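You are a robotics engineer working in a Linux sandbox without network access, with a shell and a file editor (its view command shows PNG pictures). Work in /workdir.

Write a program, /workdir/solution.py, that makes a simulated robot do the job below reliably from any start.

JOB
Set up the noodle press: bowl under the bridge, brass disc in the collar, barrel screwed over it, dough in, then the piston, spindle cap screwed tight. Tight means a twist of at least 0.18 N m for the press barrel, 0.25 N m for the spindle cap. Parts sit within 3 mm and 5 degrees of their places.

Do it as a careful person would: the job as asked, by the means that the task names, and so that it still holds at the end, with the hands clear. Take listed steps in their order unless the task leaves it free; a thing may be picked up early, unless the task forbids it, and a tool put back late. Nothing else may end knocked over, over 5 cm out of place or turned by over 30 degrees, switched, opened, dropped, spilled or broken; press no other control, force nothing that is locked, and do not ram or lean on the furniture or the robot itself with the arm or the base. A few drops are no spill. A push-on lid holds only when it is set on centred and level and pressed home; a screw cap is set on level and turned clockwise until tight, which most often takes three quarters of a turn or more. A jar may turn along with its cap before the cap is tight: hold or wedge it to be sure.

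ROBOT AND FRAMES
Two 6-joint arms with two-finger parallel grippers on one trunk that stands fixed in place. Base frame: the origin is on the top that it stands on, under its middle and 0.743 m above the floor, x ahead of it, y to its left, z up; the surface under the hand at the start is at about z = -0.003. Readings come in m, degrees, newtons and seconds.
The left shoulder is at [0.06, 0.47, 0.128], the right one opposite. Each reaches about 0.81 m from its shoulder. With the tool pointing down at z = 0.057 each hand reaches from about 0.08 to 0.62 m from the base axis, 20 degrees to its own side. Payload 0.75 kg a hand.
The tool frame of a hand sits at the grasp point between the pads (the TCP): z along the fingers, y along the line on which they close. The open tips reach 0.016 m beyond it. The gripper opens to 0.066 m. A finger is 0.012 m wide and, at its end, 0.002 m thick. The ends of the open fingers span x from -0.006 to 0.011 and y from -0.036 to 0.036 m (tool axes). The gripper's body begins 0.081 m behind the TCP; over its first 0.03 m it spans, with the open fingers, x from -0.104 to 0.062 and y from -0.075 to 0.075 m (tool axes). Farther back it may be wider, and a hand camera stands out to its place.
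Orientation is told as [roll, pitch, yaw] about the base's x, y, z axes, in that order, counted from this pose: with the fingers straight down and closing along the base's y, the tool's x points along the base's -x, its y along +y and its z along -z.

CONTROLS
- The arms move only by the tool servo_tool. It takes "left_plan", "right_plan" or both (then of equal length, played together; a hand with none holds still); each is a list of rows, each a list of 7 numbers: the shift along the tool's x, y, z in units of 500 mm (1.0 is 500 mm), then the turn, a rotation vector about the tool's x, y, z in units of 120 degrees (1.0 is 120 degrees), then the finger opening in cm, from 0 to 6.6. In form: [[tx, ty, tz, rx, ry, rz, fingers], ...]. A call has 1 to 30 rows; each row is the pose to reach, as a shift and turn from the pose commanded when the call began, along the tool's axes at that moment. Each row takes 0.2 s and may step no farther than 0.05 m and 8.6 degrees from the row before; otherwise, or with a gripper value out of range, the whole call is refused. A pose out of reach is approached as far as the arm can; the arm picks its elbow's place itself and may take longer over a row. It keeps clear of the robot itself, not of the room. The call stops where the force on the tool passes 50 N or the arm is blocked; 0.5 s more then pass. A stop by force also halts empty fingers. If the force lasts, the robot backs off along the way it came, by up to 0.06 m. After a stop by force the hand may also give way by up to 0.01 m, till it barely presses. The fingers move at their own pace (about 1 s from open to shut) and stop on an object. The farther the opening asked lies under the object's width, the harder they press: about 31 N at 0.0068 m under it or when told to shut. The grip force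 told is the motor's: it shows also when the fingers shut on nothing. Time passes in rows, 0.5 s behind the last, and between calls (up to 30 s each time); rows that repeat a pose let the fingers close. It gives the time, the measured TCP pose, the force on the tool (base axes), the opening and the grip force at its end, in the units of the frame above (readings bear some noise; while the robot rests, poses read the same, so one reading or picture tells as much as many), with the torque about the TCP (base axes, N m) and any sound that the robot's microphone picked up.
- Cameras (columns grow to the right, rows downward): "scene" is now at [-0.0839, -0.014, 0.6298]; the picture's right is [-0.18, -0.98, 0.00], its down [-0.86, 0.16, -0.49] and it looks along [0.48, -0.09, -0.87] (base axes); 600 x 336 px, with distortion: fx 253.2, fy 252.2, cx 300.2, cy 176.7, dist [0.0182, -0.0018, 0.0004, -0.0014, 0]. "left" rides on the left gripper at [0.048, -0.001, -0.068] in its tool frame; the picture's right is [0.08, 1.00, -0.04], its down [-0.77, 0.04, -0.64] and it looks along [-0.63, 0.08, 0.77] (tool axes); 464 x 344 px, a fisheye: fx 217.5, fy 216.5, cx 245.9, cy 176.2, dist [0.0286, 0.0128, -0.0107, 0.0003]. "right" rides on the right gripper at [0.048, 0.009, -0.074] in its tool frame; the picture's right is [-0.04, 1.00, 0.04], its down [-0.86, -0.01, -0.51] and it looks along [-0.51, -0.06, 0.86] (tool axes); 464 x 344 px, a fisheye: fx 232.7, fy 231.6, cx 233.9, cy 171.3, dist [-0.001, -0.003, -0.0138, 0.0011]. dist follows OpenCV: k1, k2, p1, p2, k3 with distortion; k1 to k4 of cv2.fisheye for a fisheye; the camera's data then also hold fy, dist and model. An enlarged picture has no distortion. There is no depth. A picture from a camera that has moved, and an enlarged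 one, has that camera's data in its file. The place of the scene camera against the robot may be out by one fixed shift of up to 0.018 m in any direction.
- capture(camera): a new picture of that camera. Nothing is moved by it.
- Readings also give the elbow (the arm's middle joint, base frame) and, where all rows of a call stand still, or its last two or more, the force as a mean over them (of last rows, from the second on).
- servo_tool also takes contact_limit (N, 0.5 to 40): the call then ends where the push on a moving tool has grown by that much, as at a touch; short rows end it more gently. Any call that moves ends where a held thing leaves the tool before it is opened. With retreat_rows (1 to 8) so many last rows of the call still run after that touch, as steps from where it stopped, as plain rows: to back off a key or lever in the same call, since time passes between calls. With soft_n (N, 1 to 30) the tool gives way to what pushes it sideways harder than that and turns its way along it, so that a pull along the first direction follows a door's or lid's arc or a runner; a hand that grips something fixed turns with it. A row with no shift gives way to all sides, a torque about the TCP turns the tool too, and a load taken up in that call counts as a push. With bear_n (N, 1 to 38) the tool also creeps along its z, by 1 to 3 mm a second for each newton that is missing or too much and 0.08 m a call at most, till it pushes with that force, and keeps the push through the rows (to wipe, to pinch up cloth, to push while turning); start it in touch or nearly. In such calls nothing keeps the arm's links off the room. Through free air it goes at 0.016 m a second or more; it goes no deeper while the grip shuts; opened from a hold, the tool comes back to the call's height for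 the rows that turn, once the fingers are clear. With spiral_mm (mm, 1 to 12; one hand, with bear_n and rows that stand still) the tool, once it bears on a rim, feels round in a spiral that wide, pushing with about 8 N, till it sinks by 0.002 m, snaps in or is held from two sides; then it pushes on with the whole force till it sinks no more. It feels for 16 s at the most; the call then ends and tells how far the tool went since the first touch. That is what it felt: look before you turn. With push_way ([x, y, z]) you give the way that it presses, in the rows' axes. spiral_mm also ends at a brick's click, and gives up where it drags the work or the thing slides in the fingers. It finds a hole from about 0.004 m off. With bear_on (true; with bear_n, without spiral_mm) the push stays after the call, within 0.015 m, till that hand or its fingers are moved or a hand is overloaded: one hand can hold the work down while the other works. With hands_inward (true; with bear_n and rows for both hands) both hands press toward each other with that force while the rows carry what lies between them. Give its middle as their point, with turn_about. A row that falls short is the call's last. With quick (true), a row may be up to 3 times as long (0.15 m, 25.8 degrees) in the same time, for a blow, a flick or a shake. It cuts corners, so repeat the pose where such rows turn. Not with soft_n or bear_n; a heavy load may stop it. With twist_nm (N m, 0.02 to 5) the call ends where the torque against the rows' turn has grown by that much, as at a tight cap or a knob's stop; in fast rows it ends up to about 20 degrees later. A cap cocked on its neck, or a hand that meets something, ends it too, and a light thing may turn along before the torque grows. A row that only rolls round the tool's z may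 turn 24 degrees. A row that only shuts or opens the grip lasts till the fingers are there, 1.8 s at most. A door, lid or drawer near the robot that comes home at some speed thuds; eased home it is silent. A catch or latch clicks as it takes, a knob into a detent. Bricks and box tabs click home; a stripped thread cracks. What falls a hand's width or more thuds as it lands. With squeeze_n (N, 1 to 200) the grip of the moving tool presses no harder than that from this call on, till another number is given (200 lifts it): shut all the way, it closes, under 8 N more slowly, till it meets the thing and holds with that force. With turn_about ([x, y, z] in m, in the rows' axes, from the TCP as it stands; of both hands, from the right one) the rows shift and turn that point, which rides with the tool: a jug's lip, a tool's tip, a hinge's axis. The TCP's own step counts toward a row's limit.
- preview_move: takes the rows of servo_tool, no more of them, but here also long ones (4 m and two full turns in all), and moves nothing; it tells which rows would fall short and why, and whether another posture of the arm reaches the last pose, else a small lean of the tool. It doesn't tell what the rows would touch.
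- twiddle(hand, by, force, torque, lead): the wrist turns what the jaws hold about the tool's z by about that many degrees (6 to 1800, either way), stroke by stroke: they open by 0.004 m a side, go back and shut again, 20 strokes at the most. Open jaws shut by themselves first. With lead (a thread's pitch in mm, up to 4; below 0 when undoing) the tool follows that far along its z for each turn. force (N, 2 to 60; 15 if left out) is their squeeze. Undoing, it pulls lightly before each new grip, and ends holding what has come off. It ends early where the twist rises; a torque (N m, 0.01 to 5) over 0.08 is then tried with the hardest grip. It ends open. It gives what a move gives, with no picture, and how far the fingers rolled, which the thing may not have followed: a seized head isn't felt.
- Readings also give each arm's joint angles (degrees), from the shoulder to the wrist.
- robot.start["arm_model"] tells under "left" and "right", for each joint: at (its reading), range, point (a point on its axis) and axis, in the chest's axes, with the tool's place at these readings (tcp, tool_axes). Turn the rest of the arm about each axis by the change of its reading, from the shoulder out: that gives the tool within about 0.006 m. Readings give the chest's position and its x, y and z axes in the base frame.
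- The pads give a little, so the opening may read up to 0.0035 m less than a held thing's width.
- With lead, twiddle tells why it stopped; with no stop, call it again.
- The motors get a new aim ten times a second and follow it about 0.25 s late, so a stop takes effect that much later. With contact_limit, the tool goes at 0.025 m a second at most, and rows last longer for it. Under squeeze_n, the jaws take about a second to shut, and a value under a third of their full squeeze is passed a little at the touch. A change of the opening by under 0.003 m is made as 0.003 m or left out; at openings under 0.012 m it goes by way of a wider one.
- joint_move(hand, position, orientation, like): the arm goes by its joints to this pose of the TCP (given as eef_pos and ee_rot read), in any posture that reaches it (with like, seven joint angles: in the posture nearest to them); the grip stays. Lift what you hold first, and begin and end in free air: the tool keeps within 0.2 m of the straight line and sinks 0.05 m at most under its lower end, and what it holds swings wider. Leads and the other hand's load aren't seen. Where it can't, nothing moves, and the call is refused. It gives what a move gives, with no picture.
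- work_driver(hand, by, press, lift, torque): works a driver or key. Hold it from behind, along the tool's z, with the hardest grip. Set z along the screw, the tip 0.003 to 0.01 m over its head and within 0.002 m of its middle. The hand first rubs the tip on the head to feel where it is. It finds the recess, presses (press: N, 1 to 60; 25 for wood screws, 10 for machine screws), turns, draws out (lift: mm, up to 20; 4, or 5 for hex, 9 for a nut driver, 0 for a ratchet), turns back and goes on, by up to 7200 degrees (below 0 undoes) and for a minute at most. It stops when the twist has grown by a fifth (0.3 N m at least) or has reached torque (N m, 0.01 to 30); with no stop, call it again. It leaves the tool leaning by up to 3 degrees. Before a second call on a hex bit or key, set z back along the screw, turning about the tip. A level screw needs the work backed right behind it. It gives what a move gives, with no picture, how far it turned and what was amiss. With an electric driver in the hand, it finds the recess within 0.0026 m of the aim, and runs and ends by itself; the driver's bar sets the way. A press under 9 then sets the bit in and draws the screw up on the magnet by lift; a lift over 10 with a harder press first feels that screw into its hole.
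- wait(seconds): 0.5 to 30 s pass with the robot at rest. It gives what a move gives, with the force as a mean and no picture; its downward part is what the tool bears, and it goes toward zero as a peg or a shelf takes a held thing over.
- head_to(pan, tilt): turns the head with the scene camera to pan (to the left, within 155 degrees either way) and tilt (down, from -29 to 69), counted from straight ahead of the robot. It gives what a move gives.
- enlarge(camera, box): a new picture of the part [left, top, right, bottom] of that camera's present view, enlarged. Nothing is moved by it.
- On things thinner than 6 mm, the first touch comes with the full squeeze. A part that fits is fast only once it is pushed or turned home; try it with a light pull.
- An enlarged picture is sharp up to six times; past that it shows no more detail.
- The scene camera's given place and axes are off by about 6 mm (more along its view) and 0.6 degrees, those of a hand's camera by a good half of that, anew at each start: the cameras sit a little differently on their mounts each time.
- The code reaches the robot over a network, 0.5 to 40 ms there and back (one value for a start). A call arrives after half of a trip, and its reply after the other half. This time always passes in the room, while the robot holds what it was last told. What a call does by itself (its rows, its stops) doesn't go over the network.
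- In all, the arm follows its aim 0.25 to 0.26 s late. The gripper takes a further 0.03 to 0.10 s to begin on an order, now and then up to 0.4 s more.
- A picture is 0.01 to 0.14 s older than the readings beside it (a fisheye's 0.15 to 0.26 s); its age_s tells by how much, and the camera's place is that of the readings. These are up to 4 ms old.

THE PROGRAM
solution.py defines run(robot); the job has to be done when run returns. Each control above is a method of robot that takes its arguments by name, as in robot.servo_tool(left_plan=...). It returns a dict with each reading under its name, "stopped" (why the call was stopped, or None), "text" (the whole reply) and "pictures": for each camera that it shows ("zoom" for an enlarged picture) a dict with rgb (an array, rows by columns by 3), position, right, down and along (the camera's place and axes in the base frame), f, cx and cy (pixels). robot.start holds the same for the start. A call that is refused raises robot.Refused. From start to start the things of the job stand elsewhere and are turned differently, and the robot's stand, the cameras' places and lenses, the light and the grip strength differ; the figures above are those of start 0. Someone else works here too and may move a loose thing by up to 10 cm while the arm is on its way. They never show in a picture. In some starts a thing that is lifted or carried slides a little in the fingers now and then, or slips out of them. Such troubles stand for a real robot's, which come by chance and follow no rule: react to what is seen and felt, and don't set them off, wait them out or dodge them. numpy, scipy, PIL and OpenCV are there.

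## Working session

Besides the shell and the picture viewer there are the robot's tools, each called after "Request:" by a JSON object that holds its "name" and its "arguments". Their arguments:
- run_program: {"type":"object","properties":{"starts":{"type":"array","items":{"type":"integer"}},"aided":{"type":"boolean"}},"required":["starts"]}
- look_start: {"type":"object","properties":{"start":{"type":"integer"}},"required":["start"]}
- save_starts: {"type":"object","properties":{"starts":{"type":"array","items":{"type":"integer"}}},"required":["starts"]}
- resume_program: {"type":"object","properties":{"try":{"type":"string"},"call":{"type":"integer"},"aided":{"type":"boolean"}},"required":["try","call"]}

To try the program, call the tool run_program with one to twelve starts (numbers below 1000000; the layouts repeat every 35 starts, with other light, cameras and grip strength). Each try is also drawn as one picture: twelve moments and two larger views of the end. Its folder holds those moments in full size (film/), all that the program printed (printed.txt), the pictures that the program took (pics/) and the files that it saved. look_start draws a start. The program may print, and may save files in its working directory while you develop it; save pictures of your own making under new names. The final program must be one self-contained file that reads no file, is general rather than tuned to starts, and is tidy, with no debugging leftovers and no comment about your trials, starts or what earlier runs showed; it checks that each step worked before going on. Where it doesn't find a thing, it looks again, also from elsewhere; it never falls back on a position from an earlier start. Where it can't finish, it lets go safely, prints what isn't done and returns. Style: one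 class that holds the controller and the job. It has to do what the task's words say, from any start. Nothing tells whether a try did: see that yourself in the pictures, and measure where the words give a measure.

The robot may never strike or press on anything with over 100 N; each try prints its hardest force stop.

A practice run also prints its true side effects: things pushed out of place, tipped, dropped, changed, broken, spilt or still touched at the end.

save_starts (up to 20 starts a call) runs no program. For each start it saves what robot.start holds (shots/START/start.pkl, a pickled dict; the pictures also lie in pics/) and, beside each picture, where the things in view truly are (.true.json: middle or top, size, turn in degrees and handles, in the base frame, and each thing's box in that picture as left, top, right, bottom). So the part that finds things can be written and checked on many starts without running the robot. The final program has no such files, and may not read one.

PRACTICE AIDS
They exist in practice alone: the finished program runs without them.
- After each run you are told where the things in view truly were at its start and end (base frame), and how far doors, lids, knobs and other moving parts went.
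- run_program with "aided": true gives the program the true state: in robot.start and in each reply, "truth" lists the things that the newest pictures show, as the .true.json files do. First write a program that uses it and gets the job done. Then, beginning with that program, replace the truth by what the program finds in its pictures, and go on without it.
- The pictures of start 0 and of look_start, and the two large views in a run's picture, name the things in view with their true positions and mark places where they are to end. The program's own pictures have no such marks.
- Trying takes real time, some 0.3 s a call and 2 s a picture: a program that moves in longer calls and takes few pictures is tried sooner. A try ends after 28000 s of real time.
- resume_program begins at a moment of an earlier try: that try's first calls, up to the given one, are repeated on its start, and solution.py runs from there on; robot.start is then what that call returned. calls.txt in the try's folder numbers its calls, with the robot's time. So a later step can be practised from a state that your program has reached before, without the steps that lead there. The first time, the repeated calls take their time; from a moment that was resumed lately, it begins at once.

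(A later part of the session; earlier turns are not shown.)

```bash
cd /workdir; cut -c1-170 runs/017_start0/log.txt | grep -v "move .* n[1-5] \|TEXT\|look left b" | sed 's/ err .*//'
```

```text
== 332 t479.2 real0 cpu1 right 56 7.0167092985348775e-15
 333 move left n25 t485.3 [139.8 480.9 14.9] miss [-1.2 2. -3.5 -1.4 0.6 0.4] F [5.9, -1.2, 2.9] Mz -0.02 w 65.7 
 334 move right n19 t489.8 [7.6 79.2 61.6] miss [1.7 1.4 -5.1 -0.8 0.1 -0.1] F [-2.0, -5.6, -4.6] Mz 0.01 w 25.8 
 335 move left n18 t494.4 [-56.5 -487.7 -52.1] miss [-2.2 0.2 -8.1 1.3 -0.2 -0.3] F [-7.6, 7.9, -1.2] Mz -0.19 w 65.7 
 337 look left cap sc 0.75 sh 0.71 odd 2 d [0.6 0.4 -1. -1.2 0.7 -0.5]
 338 look right cap sc 0.59 sh 0.94 odd 3 d [0. -0.5 -1.4 0.4 -0.4 -0.1]
[-0.06 0.23 81.18] -12.0 43.0
 343 settled in 5 [0.1 0.1 0.1 -0.3 -0.2 0.1]
 345 move right n12 t506.4 [1.6 0.1 -0.5] miss [1.3 0.2 -1.6 0.1 -0.2 0.5] F [-0.6, -2.9, 0.7] Mz 0.02 w 26.2 {'twist_nm': 0.38}
 truth [('cap', [189.0, -80.0, 212.0], -34.0, 0), ('stand', [188.0, -80.0, 51.0], 43.0, 0)]
 347 move right n12 t509.6 [-1.6 0.1 1.3] miss [0.6 0.8 0.5 0.1 -0.3 0.4] F [-1.3, -5.6, -3.2] Mz 0.03 w 26.2 {'twist_nm': 0.38}
 truth [('cap', [187.0, -78.0, 211.0], -106.0, 1), ('stand', [188.0, -79.0, 51.0], 43.0, 0)]
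 349 move right n12 t512.7 [-0.6 -0.8 -0.6] miss [-1.9 0.1 -0.1 0. 0.4 0.3] F [2.4, 6.0, 2.7] Mz 0.05 w 26.2 {'twist_nm': 0.38}
 truth [('cap', [186.0, -77.0, 211.0], -176.0, 1), ('stand', [188.0, -80.0, 51.0], 43.0, 0)]
 351 move right n9 t515.3 [1.8 -0.1 0.1] miss [-3.1 0.4 0.3 -0.1 0.1 0.6] F [1.4, 2.3, -0.7] Mz 0.05 w 26.2 {'twist_nm': 0.38}
 truth [('cap', [186.0, -76.0, 211.0], 126.0, 2), ('stand', [188.0, -79.0, 51.0], 43.0, 0)]
 354 look left cap sc 0.73 sh 0.71 odd 1 d [-0. 0.2 -0.1 -6.7 2.4 -3.1]
 355 look right cap sc 0.73 sh 0.64 odd 2 d [0.9 0.6 -0.3 0.3 -0.1 0.2]
 357 move right n37 t526.2 [3.9 1.8 -3.] miss [1.9 1.5 -0.7 -0.2 -0. -0.4] F [0.2, 0.6, 2.9] Mz 0.01 w 25.8 
 358 look left cap sc 0.74 sh 0.70 odd 0 d [0.2 0.1 -0.3 -0. 0.1 0.]
 359 look right cap sc 0.67 sh 0.88 odd 1 d [-0.1 0.2 -0.9 0.1 0. 0.]
[0.03 0.22 79.7] 126.0 43.0
 366 settled in 7 [-1. 0.3 -1.2 -0.2 0.5 0.]
 368 move right n12 t539.8 [-0.4 -1.2 -2.7] miss [1.2 -0.9 -1. -0.3 -0.5 0.6] F [-0.3, 0.1, 1.4] Mz 0.0 w 26.2 {'twist_nm': 0.38}
 truth [('cap', [188.0, -80.0, 210.0], 102.0, 0), ('stand', [188.0, -79.0, 51.0], 43.0, 0)]
 370 move right n12 t542.9 [-1.2 1.1 0.8] miss [-1.2 1.7 0.1 0.2 -0.1 0.8] F [-1.3, -4.2, -1.1] Mz 0.05 w 26.2 {'twist_nm': 0.38}
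 truth [('cap', [186.0, -77.0, 210.0], 34.0, 2), ('stand', [188.0, -79.0, 51.0], 43.0, 0)]
 372 move right n12 t546.1 [1.2 -1.7 -0.2] miss [0.5 -2.1 -1.7 -0.5 -0.4 0.5] F [1.0, 4.7, 0.7] Mz 0.01 w 26.2 {'twist_nm': 0.38}
 truth [('cap', [188.0, -78.0, 210.0], -42.0, 1), ('stand', [188.0, -79.0, 51.0], 43.0, 0)]
 truth [('cap', [187.0, -77.0, 210.0], -56.0, 1), ('stand', [188.0, -79.0, 51.0], 43.0, 0)]
 377 look left cap sc 0.75 sh 0.71 odd 0 d [-0.2 0.3 -0.5 -3.4 1. -1.5]
 378 look right cap sc 0.74 sh 0.62 odd 1 d [0.4 0.3 0.1 0.1 -0.2 0.7]
 380 move right n37 t558.1 [1.4 0.9 0.5] miss [-1. 1.1 1.9 0.2 0.2 0.1] F [-2.4, -6.3, -5.7] Mz -0.02 w 25.8 
 381 look left cap sc 0.75 sh 0.71 odd 0 d [0.1 0.2 -0.2 -0.1 0. 0.]
 382 look right cap sc 0.65 sh 0.88 odd 1 d [0.3 -0.1 -1. 0.1 -0. 0.]
[0.09 0.2 78.62] -59.0 43.0
 388 settled in 6 [-0.1 -0. 0.8 -0.3 -0.2 -0.]
 390 move right n12 t570.4 [1.1 -1.3 -2.1] miss [1.5 -0.4 -0.8 0.3 -0.3 0.3] F [3.0, 6.5, 2.0] Mz 0.07 w 26.2 {'twist_nm': 0.38}
 truth [('cap', [189.0, -79.0, 209.0], -79.0, 0), ('stand', [188.0, -79.0, 51.0], 43.0, 0)]
 392 move right n12 t573.5 [-1.5 0.6 0.7] miss [-0.5 -0.3 -1. -0.2 -0.1 0.4] F [-0.8, -4.2, -0.4] Mz 0.03 w 26.2 {'twist_nm': 0.38}
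 truth [('cap', [188.0, -78.0, 209.0], -147.0, 1), ('stand', [188.0, -79.0, 51.0], 43.0, 0)]
 394 move right n12 t576.7 [0.5 0.4 1.] miss [0.1 -0.3 -1.1 -0.1 -0.3 0.9] F [-1.5, -2.3, 0.1] Mz 0.08 w 26.2 {'twist_nm': 0.38}
 truth [('cap', [188.0, -76.0, 209.0], 138.0, 1), ('stand', [188.0, -79.0, 51.0], 43.0, 0)]
 truth [('cap', [188.0, -76.0, 209.0], 125.0, 1), ('stand', [188.0, -79.0, 51.0], 43.0, 0)]
 399 look left cap sc 0.75 sh 0.71 odd 1 d [-0.4 0.3 -0.4 -7.7 2.3 -3.8]
 400 look right cap sc 0.75 sh 0.61 odd 1 d [0.4 0.1 -0.1 0.1 -0. -0.6]
 402 move right n38 t588.9 [0.2 2.6 -0.4] miss [1.3 1.5 -0. -0. -0.1 -0.2] F [-1.3, -3.8, -1.9] Mz 0.03 w 25.8 
 403 look left cap sc 0.76 sh 0.70 odd 0 d [0. 0.1 -0.2 0. 0.1 0.1]
 404 look right cap sc 0.68 sh 0.86 odd 0 d [0.1 0.1 -0.2 0.1 0.1 0.]
[0.13 0.18 77.71] 124.0 43.0
 411 settled in 7 [1.8 -0.6 -0.1 -0.6 0.2 0.3]
 413 move right n12 t602.3 [-2.3 -1.4 0.3] miss [-0.1 -2. 2.3 -0. -0.1 0.5] F [2.1, 3.6, 0.3] Mz 0.07 w 25.8 {'twist_nm': 0.38}
 truth [('cap', [188.0, -80.0, 209.0], 104.0, 0), ('stand', [188.0, -79.0, 51.0], 43.0, 0)]
 415 move right n12 t605.5 [0.1 2. -2.3] miss [-1. 0.2 1.6 0.2 -0.5 0.3] F [0.5, -1.2, 3.0] Mz 0.04 w 26.2 {'twist_nm': 0.38}
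 truth [('cap', [186.0, -78.0, 208.0], 36.0, 1), ('stand', [188.0, -79.0, 51.0], 43.0, 0)]
 417 move right n12 t608.6 [1. -0.2 -1.6] miss [-1.5 -1.2 -0.7 -0.6 -0. 0.6] F [-1.6, -1.9, -0.3] Mz 0.03 w 26.2 {'twist_nm': 0.38}
 truth [('cap', [187.0, -76.0, 208.0], -42.0, 1), ('stand', [188.0, -79.0, 51.0], 43.0, 0)]
 truth [('cap', [187.0, -76.0, 208.0], -56.0, 2), ('stand', [189.0, -79.0, 51.0], 42.0, 0)]
 422 look left cap sc 0.74 sh 0.70 odd 1 d [-0.2 0.4 -0.5 -4.8 1.4 -2.4]
 423 look right cap sc 0.74 sh 0.62 odd 0 d [0.1 -0.1 -0.1 0.2 0.1 -0.6]
 425 move right n38 t620.9 [0.4 0.9 -3.4] miss [0. 0.1 -0. -0.1 -0. 0.3] F [0.2, 2.2, 3.7] Mz -0.01 w 25.8 
 426 look left cap sc 0.76 sh 0.69 odd 0 d [0. 0.1 -0.2 0. 0.1 0.1]
 427 look right cap sc 0.66 sh 0.85 odd 0 d [0.1 -0.1 -0.5 0.1 0.1 -0.]
[0.19 0.18 76.72] -57.0 42.0
 427 settled in 0 [0.1 0.3 -0.2 0. 0. 0.3]
== 428 t623.0 real157 cpu6 checkpoint last
 429 move right n12 t626.1 [-0.2 -0.1 -1.7] miss [1.4 0.1 -3. -0.1 -0.6 0.3] F [1.7, 1.6, 3.3] Mz 0.06 w 26.2 {'twist_nm': 0.38}
 truth [('cap', [188.0, -79.0, 208.0], -78.0, 0), ('stand', [188.0, -79.0, 51.0], 42.0, 0)]
STOPPED 431 stopped in row 7 (right hand): the torque grew by the amount asked; the commanded pose is now the measured one
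 431 move right n12 t628.5 [-1.4 0. 2.9] miss [-0.5 -0.5 -2. -3.9 -13.6 39.] F [0.1, -1.7, 0.2] Mz 0.24 w 27.4 {'twist_nm': 0.38}
 truth [('cap', [187.0, -78.0, 208.0], -106.0, 1), ('stand', [188.0, -79.0, 51.0], 42.0, 0)]
STOPPED 433 stopped in row 3 (right hand): the held thing left the tool; the commanded pose is now the measured one
Traceback (most recent call last):
 File "solution.py", line 1008, in run
 try: main(s)
 ~~~~^^^
 File "solution.py", line 1030, in main
 if r: s.reach(h,s.frame(h)@spin(-15*Z))
 ~~~~~~~^^^^^^^^^^^^^^^^^^^^^^^^^^
 File "solution.py", line 758, in reach
 self.expect(not self.play(hand, path, touching), 'a move was stopped')
 ~~~~~~~~~~~^^^^^^^^^^^^^^^^^^^^^^^^^^^^^^^^^^^^^^^^^^^^^^^^^^^^^^^^^^^
 File "solution.py", line 798, in expect
 raise Setback(otherwise)
<run_path>.Setback: a move was stopped

== 433 t630.0 real168 cpu6 end
```

```bash
cd /workdir && ls && ls dev src runs && wc -l src/*.py
```

```text
dev
pics
runs
shots
solution.py
src
start0
view
dev:
base.py
e1.py
e2.py
e3.py
fing.py
fit0.py
geo1.py
geo2.py
geo3.py
geo4.py
kin0.py
kin1.py
mk.py
mont.py
mot0.py
mv.py
mv2.py
ov.py
plot.py
res1.pkl
res2.pkl
res3.pkl
shapes0.py
shapes1.py
tail.py

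runs:
002_start1
004_start0
005_start0
006_start35
007_start10
008_start11
008_start27
009_start0
010_start1
011_start0
012_start0
013_start0
014_start0
015_start0
016_start0
017_start0

src:
a_geom.py
b_solids.py
c_parts.py
d_vision.py
e_arm.py
f_belief.py
g_look.py
h_move.py
i_job.py
j_screw.py
   86 src/a_geom.py
  116 src/b_solids.py
   61 src/c_parts.py
  112 src/d_vision.py
   84 src/e_arm.py
  116 src/f_belief.py
  100 src/g_look.py
  123 src/h_move.py
  108 src/i_job.py
   30 src/j_screw.py
  936 total
```

```bash
cd /workdir && cat src/a_geom.py src/b_solids.py src/c_parts.py
```

```text
"""Sets up the noodle press: bowl, bridge, brass disc, barrel, dough, piston and spindle cap.

Lengths are in millimetres, angles in degrees and poses are 4 x 4 matrices.
"""
import itertools
from types import SimpleNamespace as Record

import cv2
import numpy as np
from scipy.spatial import ConvexHull, cKDTree
from scipy.spatial.distance import cdist
from scipy.spatial.transform import Rotation

X, Y, Z = np.eye(3)


# ---------------------------------------------------------------- poses

def unit(v):
    return v / (np.linalg.norm(v, axis=-1, keepdims=True) + 1e-12)


def turn(vector):
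    """Rotation matrix of a rotation vector."""
    return cv2.Rodrigues(np.radians(vector, dtype=float))[0]


def turn_vector(matrix):
    return np.degrees(Rotation.from_matrix(matrix[:3, :3]).as_rotvec())


def angle(a, b):
    return float(np.degrees(np.arctan2(np.linalg.norm(np.cross(a, b)), np.dot(a, b))))


def swing(a, b):
    """The shortest rotation that takes direction a to direction b."""
    return turn(unit(np.cross(a, b)) * angle(a, b))


def pose(rotation=np.eye(3), place=(0, 0, 0)):
    result = np.eye(4)
    result[:3, :3], result[:3, 3] = rotation, place
    return result


def shift(*place):
    return pose(place=np.ravel(place))


def spin(vector):
    return pose(turn(vector))


def inverse(frame):
    return pose(frame[:3, :3].T, -frame[:3, :3].T @ frame[:3, 3])


def scaled(frame, factor):
    return pose(frame[:3, :3], frame[:3, 3] * factor)


def apply(frame, points):
    return np.asarray(points, float) @ frame[:3, :3].T + frame[:3, 3]


def nudged(frame, step):
    """The pose shifted by step[:3] and turned about its origin by step[3:], both in outer axes."""
    return pose(turn(step[3:6]) @ frame[:3, :3], frame[:3, 3] + step[:3])


def offset(frame, reference):
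    """The step for nudged() that leads from reference to frame."""
    return np.r_[frame[:3, 3] - reference[:3, 3], turn_vector(frame[:3, :3] @ reference[:3, :3].T)]




def tool_pose(reply, hand):
    rotation = Rotation.from_euler('xyz', reply[hand + '_ee_rot'], degrees=True).as_matrix()
    return pose(rotation * [-1, 1, -1], 1000 * np.array(reply[hand + '_eef_pos']))


def camera_pose(data):
    rotation = Rotation.from_matrix(np.c_[data['right'], data['down'], data['along']]).as_matrix()
    return pose(rotation, 1000 * np.array(data['position']))
# ---------------------------------------------------------------- solids

def lathe(profile, rings, sides=(), frame=np.eye(4)):
    """Surface of revolution of (radius, height) points.

    rings are the points that show as circles, sides the segments whose silhouettes show.
    """
    return Record(profile=np.array(profile, float), rings=rings, sides=sides, frame=frame, planes=None)


def hull(corners):
    """Convex solid; its sharp edges and its silhouette show."""
    corners = np.array(corners, float)
    faces = ConvexHull(corners)
    normals = faces.equations[:, :3]
    edges = [(*corners[np.intersect1d(faces.simplices[i], faces.simplices[j])], normals[i], normals[j])
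             for i, others in enumerate(faces.neighbors) for j in others
             if i < j and normals[i] @ normals[j] < 0.999]
    return Record(corners=corners, planes=np.unique(faces.equations.round(6), axis=0),
                  edges=[edge for edge in edges if np.linalg.norm(edge[0] - edge[1]) > 6])


def grid(*values):
    return np.array(list(itertools.product(*values)), float)


def rounded_box(half_length, half_width, height, radius):
    arc = np.radians([15, 45, 75])
    return hull([(i * (half_length - radius + radius * c), j * (half_width - radius + radius * c),
                  height / 2 + k * (height / 2 - radius + radius * s))
                 for c, s in zip(np.cos(arc), np.sin(arc)) for i, j, k in itertools.product((-1, 1), repeat=3)])


def circle(radius, height, count):
    """Points on a circle about z, with their tangents."""
    a = np.arange(count) * 2 * np.pi / count
    return (np.c_[radius * np.cos(a), radius * np.sin(a), np.full(count, height)],
            np.c_[-np.sin(a), np.cos(a), np.zeros(count)])


def segment(a, b, spacing):
    """Points between a and b, with their tangents."""
    count = max(2, int(np.linalg.norm(b - a) / spacing))
    return a + np.outer(np.arange(1, count + 1) / (count + 1), b - a), np.tile(unit(b - a), (count, 1))


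def outline(shape, eye, spacing):
    """Points and tangents on the edges that a list of solids shows to an eye."""
    curves = []
    for solid in shape:
        if solid.planes is not None:
            curves += [segment(a, b, spacing) for a, b, one, other in solid.edges
                       if one @ other < 0.5 or (one @ (eye - a)) * (other @ (eye - a)) < 0]
            continue
        local = [circle(r, z, max(10, int(2 * np.pi * r / spacing))) for r, z in solid.profile[list(solid.rings)]]
        ex, ey, ez = apply(inverse(solid.frame), eye)
        for i in solid.sides:
            (r0, z0), (r1, z1) = solid.profile[i:i + 2]
            cosine = (r0 + (r1 - r0) * (ez - z0) / (z1 - z0)) / (np.hypot(ex, ey) + 1e-9)
            if abs(cosine) < 0.95:
                for a in np.arctan2(ey, ex) + np.arccos(cosine) * np.array([-1, 1]):
                    out = np.array([np.cos(a), np.sin(a), 0])
                    local.append(segment(r0 * out + z0 * Z, r1 * out + z1 * Z, spacing))
        curves += [(apply(solid.frame, p), t @ solid.frame[:3, :3].T) for p, t in local]
    points, tangents = (np.vstack(c) for c in zip(*curves))
    shown = ~hidden(shape, points, eye)
    return points[shown], tangents[shown]


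def hidden(shape, points, eye, margin=-0.35):
    """Which points the solids hide from the eye; convex solids are grown by the margin."""
    result = np.zeros(len(points), bool)
    for solid in shape:
        if solid.planes is not None:
            slope = (eye - points) @ solid.planes[:, :3].T + 1e-9
            t = (margin - points @ solid.planes[:, :3].T - solid.planes[:, 3]) / slope
            result |= np.where(slope < 0, t, 0).max(1, initial=0) < np.where(slope > 0, t, 1).min(1, initial=1)
            continue
        start = apply(inverse(solid.frame), points)
        ray = apply(inverse(solid.frame), eye) - start
        length = np.linalg.norm(ray, axis=1, keepdims=True)
        (px, py, pz), (dx, dy, dz) = start.T[..., None], (ray / length).T[..., None]
        (r0, z0), (r1, z1) = solid.profile[:-1].T, solid.profile[1:].T
        z1 = np.where(z1 == z0, z0 + 0.01, z1)
        slope = (r1 - r0) / (z1 - z0)
        radius = r0 + slope * (pz - z0)
        a = dx ** 2 + dy ** 2 - (slope * dz) ** 2 + 1e-12
        b = px * dx + py * dy - radius * slope * dz
        root = b * b - a * (px ** 2 + py ** 2 - radius ** 2)
        for sign in (-1, 1):
            t = (sign * np.sqrt(root.clip(0)) - b) / a
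            z = pz + t * dz
            result |= ((root > 0) & (t > 1) & (t < length) & ((z - z0) * (z - z1) < 0)).any(1)
    return result




def passes_near(cloud, points, eye):
    """For which points the line of sight meets the ball round a cloud."""
    middle, radius = (cloud.max(0) + cloud.min(0)) / 2, np.linalg.norm(np.ptp(cloud, axis=0)) / 2
    return np.linalg.norm(np.cross(unit(points - eye), middle - eye), axis=1) < radius


def skin(shape, spacing=3.5):
    """Points spread over the surface of a list of solids."""
    points = []
    for solid in shape:
        if solid.planes is not None:
            spans = zip(solid.corners.min(0), solid.corners.max(0))
            points.append(grid(*(np.linspace(a, b, int((b - a) / spacing) + 1) for a, b in spans)))
            continue
        for a, b in zip(solid.profile, solid.profile[1:]):
            for r, z in np.linspace(a, b, int(np.linalg.norm(b - a) / spacing) + 1, endpoint=False):
                points.append(apply(solid.frame, circle(r, z, int(2 * np.pi * r / spacing) + 1)[0]))
    return np.vstack(points)


# ---------------------------------------------------------------- the parts, at their nominal size

def puck(radius, height, bevel):
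    return [lathe([(0, 0), (radius - bevel, 0), (radius, bevel), (radius, height - bevel), (radius - bevel, height),
                   (0, height)], (1, 2, 3, 4), (2,))]


def pinches(height, depth, leans, radius=0, slope=0):
    """Tool poses that put the spot depth behind the fingertips on a part, by their lean from its axis."""
    return {signed: shift(0, radius, height) @ spin(-slope * X) @ spin((180 - signed) * Y) @ shift(-3, 0, depth - 16)
            for lean in leans for signed in (lean, -lean)}


def part(shape, **facts):
    return Record(shape=shape, skin=skin(shape), **{'spins': range(0, 360, 15), 'squeeze': 200, **facts})


POST = [(8.66, 13), (8.66, 67.7), (4.8, 67.7), (4.8, 87.5), (2.9, 90.9), (0, 90.9)]
POSTS = [shift(-71.7, 0, 0), shift(71.7, 0, 0)]

# A part ends seat above the origin of its base. It first meets the press entry above that, and is let go drop above it.
PARTS = {
    'stand': part(
        [rounded_box(91.8, 59.6, 13, 2.5), lathe([(29.5, 13), (29.5, 16.8), (25.3, 16.8), (25.3, 13)], range(4))]
        + [lathe(POST, (1, 2, 4), (0, 2), post) for post in POSTS]),
    'bowl': part(
        [lathe([(0, 0), (21.8, 0), (21.8, 5), (28.5, 8), (40.3, 15), (47.6, 26), (51.5, 36.35), (52.4, 40.2),
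                (53, 43.2), (51.35, 43.2), (44.6, 26), (37.3, 16), (19.2, 5.45), (0, 5.45)],
               (1, 6, 7, 8, 9, 12), range(1, 6))],
        base='stand', seat=13, entry=4, drop=0, width=3, grips=pinches(36, 7, (0, 15, 30, 45), 50, 18)),
    'bridge': part(
        [hull(grid((-85, 85), (-27.8, 27.8), (0, 11.55))),
         lathe([(24.7, 11.55), (24.7, 17.5), (23.4, 17.5), (22.55, 16.5), (22.55, 11.55), (18.4, 11.55)],
               range(6), (0,))] + [lathe([(5.66, 11.55)], (0,), (), post) for post in POSTS],
        base='stand', seat=67.7, entry=23.2, drop=0, width=55.6, grips=pinches(7.5, 5, (0, 15, 30, 45)),
        spins=(0, 180)),
    'disc': part(
        puck(21.75, 14.5, 1),
        base='bridge', seat=11.55, entry=6, drop=2, width=43.5, grips=pinches(10.5, 4, (0, 15, 30, 45))),
    'barrel': part(
        [lathe([(26.2, 0), (28.45, 0), (28.45, 11.66), (25.07, 14.55), (25.07, 77), (24.55, 87), (23.5, 87),
                (22.64, 85), (22.64, 7.1), (26.3, 7.1), (26.2, 0)], (0, 1, 2, 3, 5, 6, 8, 9), (1, 3))],
        base='bridge', seat=11.55, entry=14.5, drop=4.5, width=50.1, turned_at=82,
        grips=pinches(58, 12, (0, 15, 30, 45, 60, 75, 90))),
    'dough': part(
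        puck(20.25, 42.5, 3.85),
        base='barrel', seat=14.5, entry=72.5, drop=52, width=40.5, grips=pinches(28, 6, (0, 15, 30, 45, 60)),
        squeeze=3.5),
    'piston': part(
        puck(21.93, 23.2, 1.4),
        base='barrel', seat=57, entry=30, drop=18, width=43.9, grips=pinches(18, 4, (0, 15, 30, 45))),
    'cap': part(
        [lathe([(0, 10.6), (25.05, 10.6), (26, 0), (28.1, 0), (28.1, 16.7), (9.8, 16.7), (9.8, 27.3), (4.5, 27.3),
                (4.5, 90.9), (7.6, 90.9), (7.6, 104.5), (0, 104.5)], (1, 2, 3, 4, 5, 6, 9, 10), (3, 5, 7, 9)),
         lathe([(0, -40.5), (4.15, -40.5), (4.15, 40.5), (0, 40.5)], (1, 2), (1,), pose(turn(90 * Y), 97.7 * Z))],
        base='barrel', seat=76.8, entry=10.2, drop=4.5, width=9, turned_at=100,
        grips=pinches(46, 10, (45, 60, 75, 90))),
    'spare disc': part(puck(21.75, 14.5, 1)),
}
```

```bash
cd /workdir && cat src/d_vision.py src/e_arm.py
```

```text
# ---------------------------------------------------------------- fitting shapes to the edges in a picture

def picture(data):
    """An enlarged picture; covered() will tell which points, in the camera's frame, other things hide."""
    return Record(rgb=data['rgb'], focal=data['f'], centre=np.array([data['cx'], data['cy']]), covered=None,
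                  smooth=cv2.GaussianBlur(data['rgb'].astype(np.float32), (0, 0), 0.8))


def project(view, points):
    return points[..., :2] / points[..., 2:].clip(1) * view.focal + view.centre


def raw_pixels(lens, points):
    """Near enough where points in a camera's frame lie in its plain, distorted picture."""
    aside = np.linalg.norm(points[:, :2], axis=1, keepdims=True) + 1e-9
    bent = np.arctan2(aside, points[:, 2:]) if lens['model'] == 'fisheye' else aside / points[:, 2:].clip(1)
    return points[:, :2] / aside * bent * (1 + lens['dist'][0] * bent ** 2) * lens['f'] + [lens['cx'], lens['cy']]


def trace(view, shape, place, spacing=2.5):
    """The edges that a shape should show, and how far a nudge of its place moves each across itself."""
    points, tangents = outline(shape, inverse(place)[:3, 3], spacing)
    points = apply(place, points)
    pixels = project(view, points)
    normals = unit(project(view, points + 0.1 * tangents @ place[:3, :3].T) - pixels) @ [[0, 1], [-1, 0]]
    shown = ((pixels > 3) & (pixels < np.subtract(view.rgb.shape[1::-1], 4))).all(1) & ~view.covered(points)
    points, normals = points[shown], normals[shown]
    pull = np.c_[normals, -(normals * points[:, :2]).sum(1) / points[:, 2]] * view.focal / points[:, 2:]
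    return Record(points=points, pixels=pixels[shown], normals=normals, share=shown.mean(),
                  slopes=np.c_[pull, np.radians(np.cross(points - place[:3, 3], pull))])


def edges_across(view, edges, reach):
    """Distances and strengths of the four clearest edges in the picture beside each expected one."""
    steps = np.arange(-reach - 2, reach + 3)
    across = edges.pixels[:, None] + steps[:, None] * edges.normals[:, None]
    along = (edges.normals @ [[0, 1], [-1, 0]])[:, None]
    colours = np.mean([cv2.remap(view.smooth, np.float32(across + k * along), None, cv2.INTER_LINEAR,
                                 borderMode=cv2.BORDER_REPLICATE) for k in (-3, -1.5, 0, 1.5, 3)], 0)
    contrast = np.linalg.norm(colours[:, 2:] - colours[:, :-2], axis=2) / 2
    a, b, c = contrast[:, :-2], contrast[:, 1:-1], contrast[:, 2:]
    strengths = np.where((b > a) & (b >= c), b * b / (b * b + 16), 0)
    distances = steps[2:-2] + ((a - c) / (2 * (a - 2 * b + c).clip(max=-1e-6))).clip(-0.5, 0.5)
    best = np.argsort(-strengths, 1)[:, :4]
    return np.take_along_axis(distances, best, 1), np.take_along_axis(strengths, best, 1)


def direction_maps(rgb, shrink):
    """For each of twelve directions, a small map of how clearly an edge faces that way."""
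    small = cv2.resize(rgb, None, fx=1 / shrink, fy=1 / shrink, interpolation=cv2.INTER_AREA)
    small = cv2.GaussianBlur(np.float32(small), (0, 0), 0.6)
    dx, dy = cv2.Sobel(small, -1, 1, 0) / 8, cv2.Sobel(small, -1, 0, 1) / 8
    xx, yy, xy = (dx * dx).sum(2), (dy * dy).sum(2), (dx * dy).sum(2)
    maps = [((xx - yy) * np.cos(a) + 2 * xy * np.sin(a)) / (xx + yy + 25) for a in np.arange(12) * np.pi / 6]
    return np.array([cv2.GaussianBlur(np.float32(m * np.abs(m)).clip(-0.2), (0, 0), 1) for m in maps])


def direction_bins(normals):
    return np.round(np.arctan2(normals[:, 1], normals[:, 0]) * 12 / np.pi).astype(int) % 12


def slide(view, shape, places, reach, shrink=3):
    """The places, each shifted across the picture to where its edges match best; the best come first."""
    pixel = shrink * places[0][2, 3] / view.focal
    span = min(int(reach / abs(pixel)) + 1, 60)
    maps = np.pad(direction_maps(view.rgb, shrink), ((0, 0), (span, span + 1), (span, span + 1)))
    found = []
    for place in places:
        edges = trace(view, shape, place, 5)
        votes = np.zeros((2 * span + 1, 2 * span + 1), np.float32)
        for (x, y), way in zip(((edges.pixels + 0.5) // shrink).astype(int), direction_bins(edges.normals)):
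            votes += maps[way, y:y + 2 * span + 1, x:x + 2 * span + 1]
        y, x = np.subtract(np.unravel_index(votes.argmax(), votes.shape), span) * pixel
        found.append((votes.max() / (len(edges.pixels) + 10), shift(x, y, 0) @ place))
    return [place for _, place in sorted(found, key=lambda item: -item[0])]


def refine(view, shape, place, guess, stiffness, random):
    """Draws a place onto the nearest edges, tied to the guess by a stiffness; the score is the share that match."""
    for reach, tries in ((14, 30), (6, 10), (3, 1)):
        edges = trace(view, shape, place)
        slopes = edges.slopes
        if len(slopes) < 25:
            return Record(score=0)
        distances, strengths = edges_across(view, edges, reach)
        scatter = np.linalg.inv(slopes.T @ slopes / len(slopes) * (5 / reach) ** 2 + stiffness)
        steps = random.normal(size=(tries, 6)) @ np.linalg.cholesky(scatter).T
        steps[0], tie = 0, stiffness @ offset(place, guess)
        for blur in np.geomspace(reach / 3.5, max(0.8, reach / 10), 10):
            match = strengths * np.exp(-0.5 * ((distances - (steps @ slopes.T)[..., None]) / blur) ** 2)
            weights = match / (match.sum(2, keepdims=True) + 0.15) * 0.15 / blur ** 2
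            normal = slopes.T * weights.sum(2)[:, None] @ slopes
            steps = np.linalg.solve(normal + stiffness, ((weights * distances).sum(2) @ slopes - tie)[..., None])[..., 0]
        scores = match.max(2).mean(1)
        best = scores.argmax()
        place = nudged(place, steps[best])
    variance = 0.3 ** 2 + (0.15 * view.focal / edges.points[:, 2].mean()) ** 2
    return Record(place=place, score=scores[best], share=edges.share,
                  information=slopes.T * match[best].max(1) @ slopes * 12 * edges.share / len(slopes) / variance)


def locate(view, shape, guess, spread, random):
    """The best fit of a shape near a guess, in the camera's frame, that has the covariance spread."""
    slopes = trace(view, shape, guess, 5).slopes
    starts = [guess]
    if (slopes @ spread * slopes).sum() > 12 * len(slopes):
        places = [nudged(guess, step) for step in random.multivariate_normal(np.zeros(6), spread, 14)]
        starts += slide(view, shape, starts + places, 3.5 * np.sqrt(spread[0, 0] + spread[1, 1]))[:3]
    stiffness = np.linalg.inv(4 * spread + np.eye(6))
    return max((refine(view, shape, start, guess, stiffness, random) for start in starts), key=lambda fit: fit.score)


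# ---------------------------------------------------------------- the arms

SIDES = {'left': -1, 'right': 1}
OTHER = {'left': 'right', 'right': 'left'}
UPPER_ARM, FOREARM, HAND, BEND = 305.94, 300.0, 199.7, 11.31
LOWEST = np.array([-168, -98, 22, -168, 12, -168])
HIGHEST = np.array([168, 67, 172, 168, 122, 168])
SLACK = (0.08, 0.08, 0.08, 0.3, 0.25, 0.3)
FRICTION = np.array([0.12, 0.6, 0.42, 0.2, 0.22, 0.1])
SCATTER = np.array([0.06, 0.15, 0.15, 0.11, 0.11, 0.15])
RUN_UP = np.array([0.5, 0.9, 0.9, 0.7, 0.7, 0.7])
PARKED = np.array([5.0, -15, 100, 0, 95, 0])
TRUNK = np.vstack([[(0, 0, 10, 60)], [(-z / 12, 0, z, 42) for z in range(60, 700, 40)],
                   grid([60], (-470, 470), (30, 80, 128), [62])])
GRIPPER_BODY = np.vstack([grid((-20, 2, 24), range(-63, 64, 18), [-94], [15]), grid([0], [0], (-125, -160, -200), [38]),
                          [(48, 0, -98, 14), (55, 0, -80, 19), (-80, 0, -124, 30), (-48, 0, -132, 26)]])


def shoulder(side):
    return np.array([60, -470 * side, 128.05])


def chain(side, joints):
    """Tool pose, wrist and elbow for the six joint angles."""
    waist = turn(side * joints[0] * Z)
    forearm = waist @ turn((joints[1] + joints[2]) * Y)
    tool = forearm @ turn(side * joints[3] * Z) @ turn(joints[4] * Y) @ turn(side * joints[5] * Z)
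    elbow = shoulder(side) + UPPER_ARM * waist @ turn((joints[1] + BEND) * Y)[:, 2]
    wrist = elbow + FOREARM * forearm[:, 2]
    return pose(tool, wrist + HAND * tool[:, 2]), wrist, elbow


def solve(side, tool):
    """Joint angles for a tool pose; leeway() tells whether the arm can take them."""
    x, y, z = tool[:3, 3] - HAND * tool[:3, 2] - shoulder(side)
    cosine = np.clip((x * x + y * y + z * z - UPPER_ARM ** 2 - FOREARM ** 2) / (2 * UPPER_ARM * FOREARM), -1, 1)
    elbow = np.arccos(cosine)
    lift = np.arctan2(np.hypot(x, y), z) - np.arctan2(FOREARM * np.sin(elbow), UPPER_ARM + FOREARM * cosine)
    waist, lift, elbow = np.degrees([np.arctan2(y, x), lift, elbow])
    rest = (turn(waist * Z) @ turn((lift + elbow) * Y)).T @ tool[:3, :3]
    swivel, pitch, roll = np.degrees([np.arctan2(rest[1, 2], rest[0, 2]), np.arccos(np.clip(rest[2, 2], -1, 1)),
                                      np.arctan2(rest[2, 1], -rest[2, 0])])
    return np.array([side * waist, lift - BEND, elbow + BEND, side * swivel, pitch, side * roll])


def leeway(joints):
    """How far the joints are from their limits; below zero beyond them."""
    return min((joints - LOWEST).min(), (HIGHEST - joints).min())


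def finger_balls():
    """One finger as balls (x, y, z, radius), with its pad at y = 0."""
    balls = []
    for back in (1, 4, 7.5, 12, 18, 25, 34, 45, 58, 72, 88):
        taper = min(back, 72)
        radius = 0.9 + 0.125 * taper
        low, high = radius - 2.5 - 0.35 * taper, 8.5 + 0.37 * taper - radius
        balls += [(x, radius, 16 - back, radius) for x in np.linspace(low, high, 4)]
    return np.array(balls)


FINGER = finger_balls()


def hand_balls(tool, opening):
    finger = FINGER + [0, opening / 2, 0, 0]
    balls = np.vstack([finger, finger * [1, -1, 1, 1], GRIPPER_BODY])
    return np.c_[apply(tool, balls[:, :3]), balls[:, 3]]


def arm_balls(side, joints, opening):
    tool, wrist, elbow = chain(side, joints)
    return np.vstack([hand_balls(tool, opening), np.linspace([*wrist, 32], [*elbow, 42], 8),
                      np.linspace([*elbow, 45], [*shoulder(side), 55], 7)[:3]])


def behind_balls(balls, points, eye, margin):
    """Which points the balls, grown by the margin, hide from the eye."""
    centres, lengths = balls[:, :3] - eye, np.linalg.norm(points - eye, axis=1, keepdims=True)
    along = (points - eye) / lengths @ centres.T
    room = (centres ** 2).sum(1) - (balls[:, 3] + margin) ** 2
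    return ((along > np.sqrt(np.abs(room))) & (along < lengths) & (room > 0)).any(1)
```

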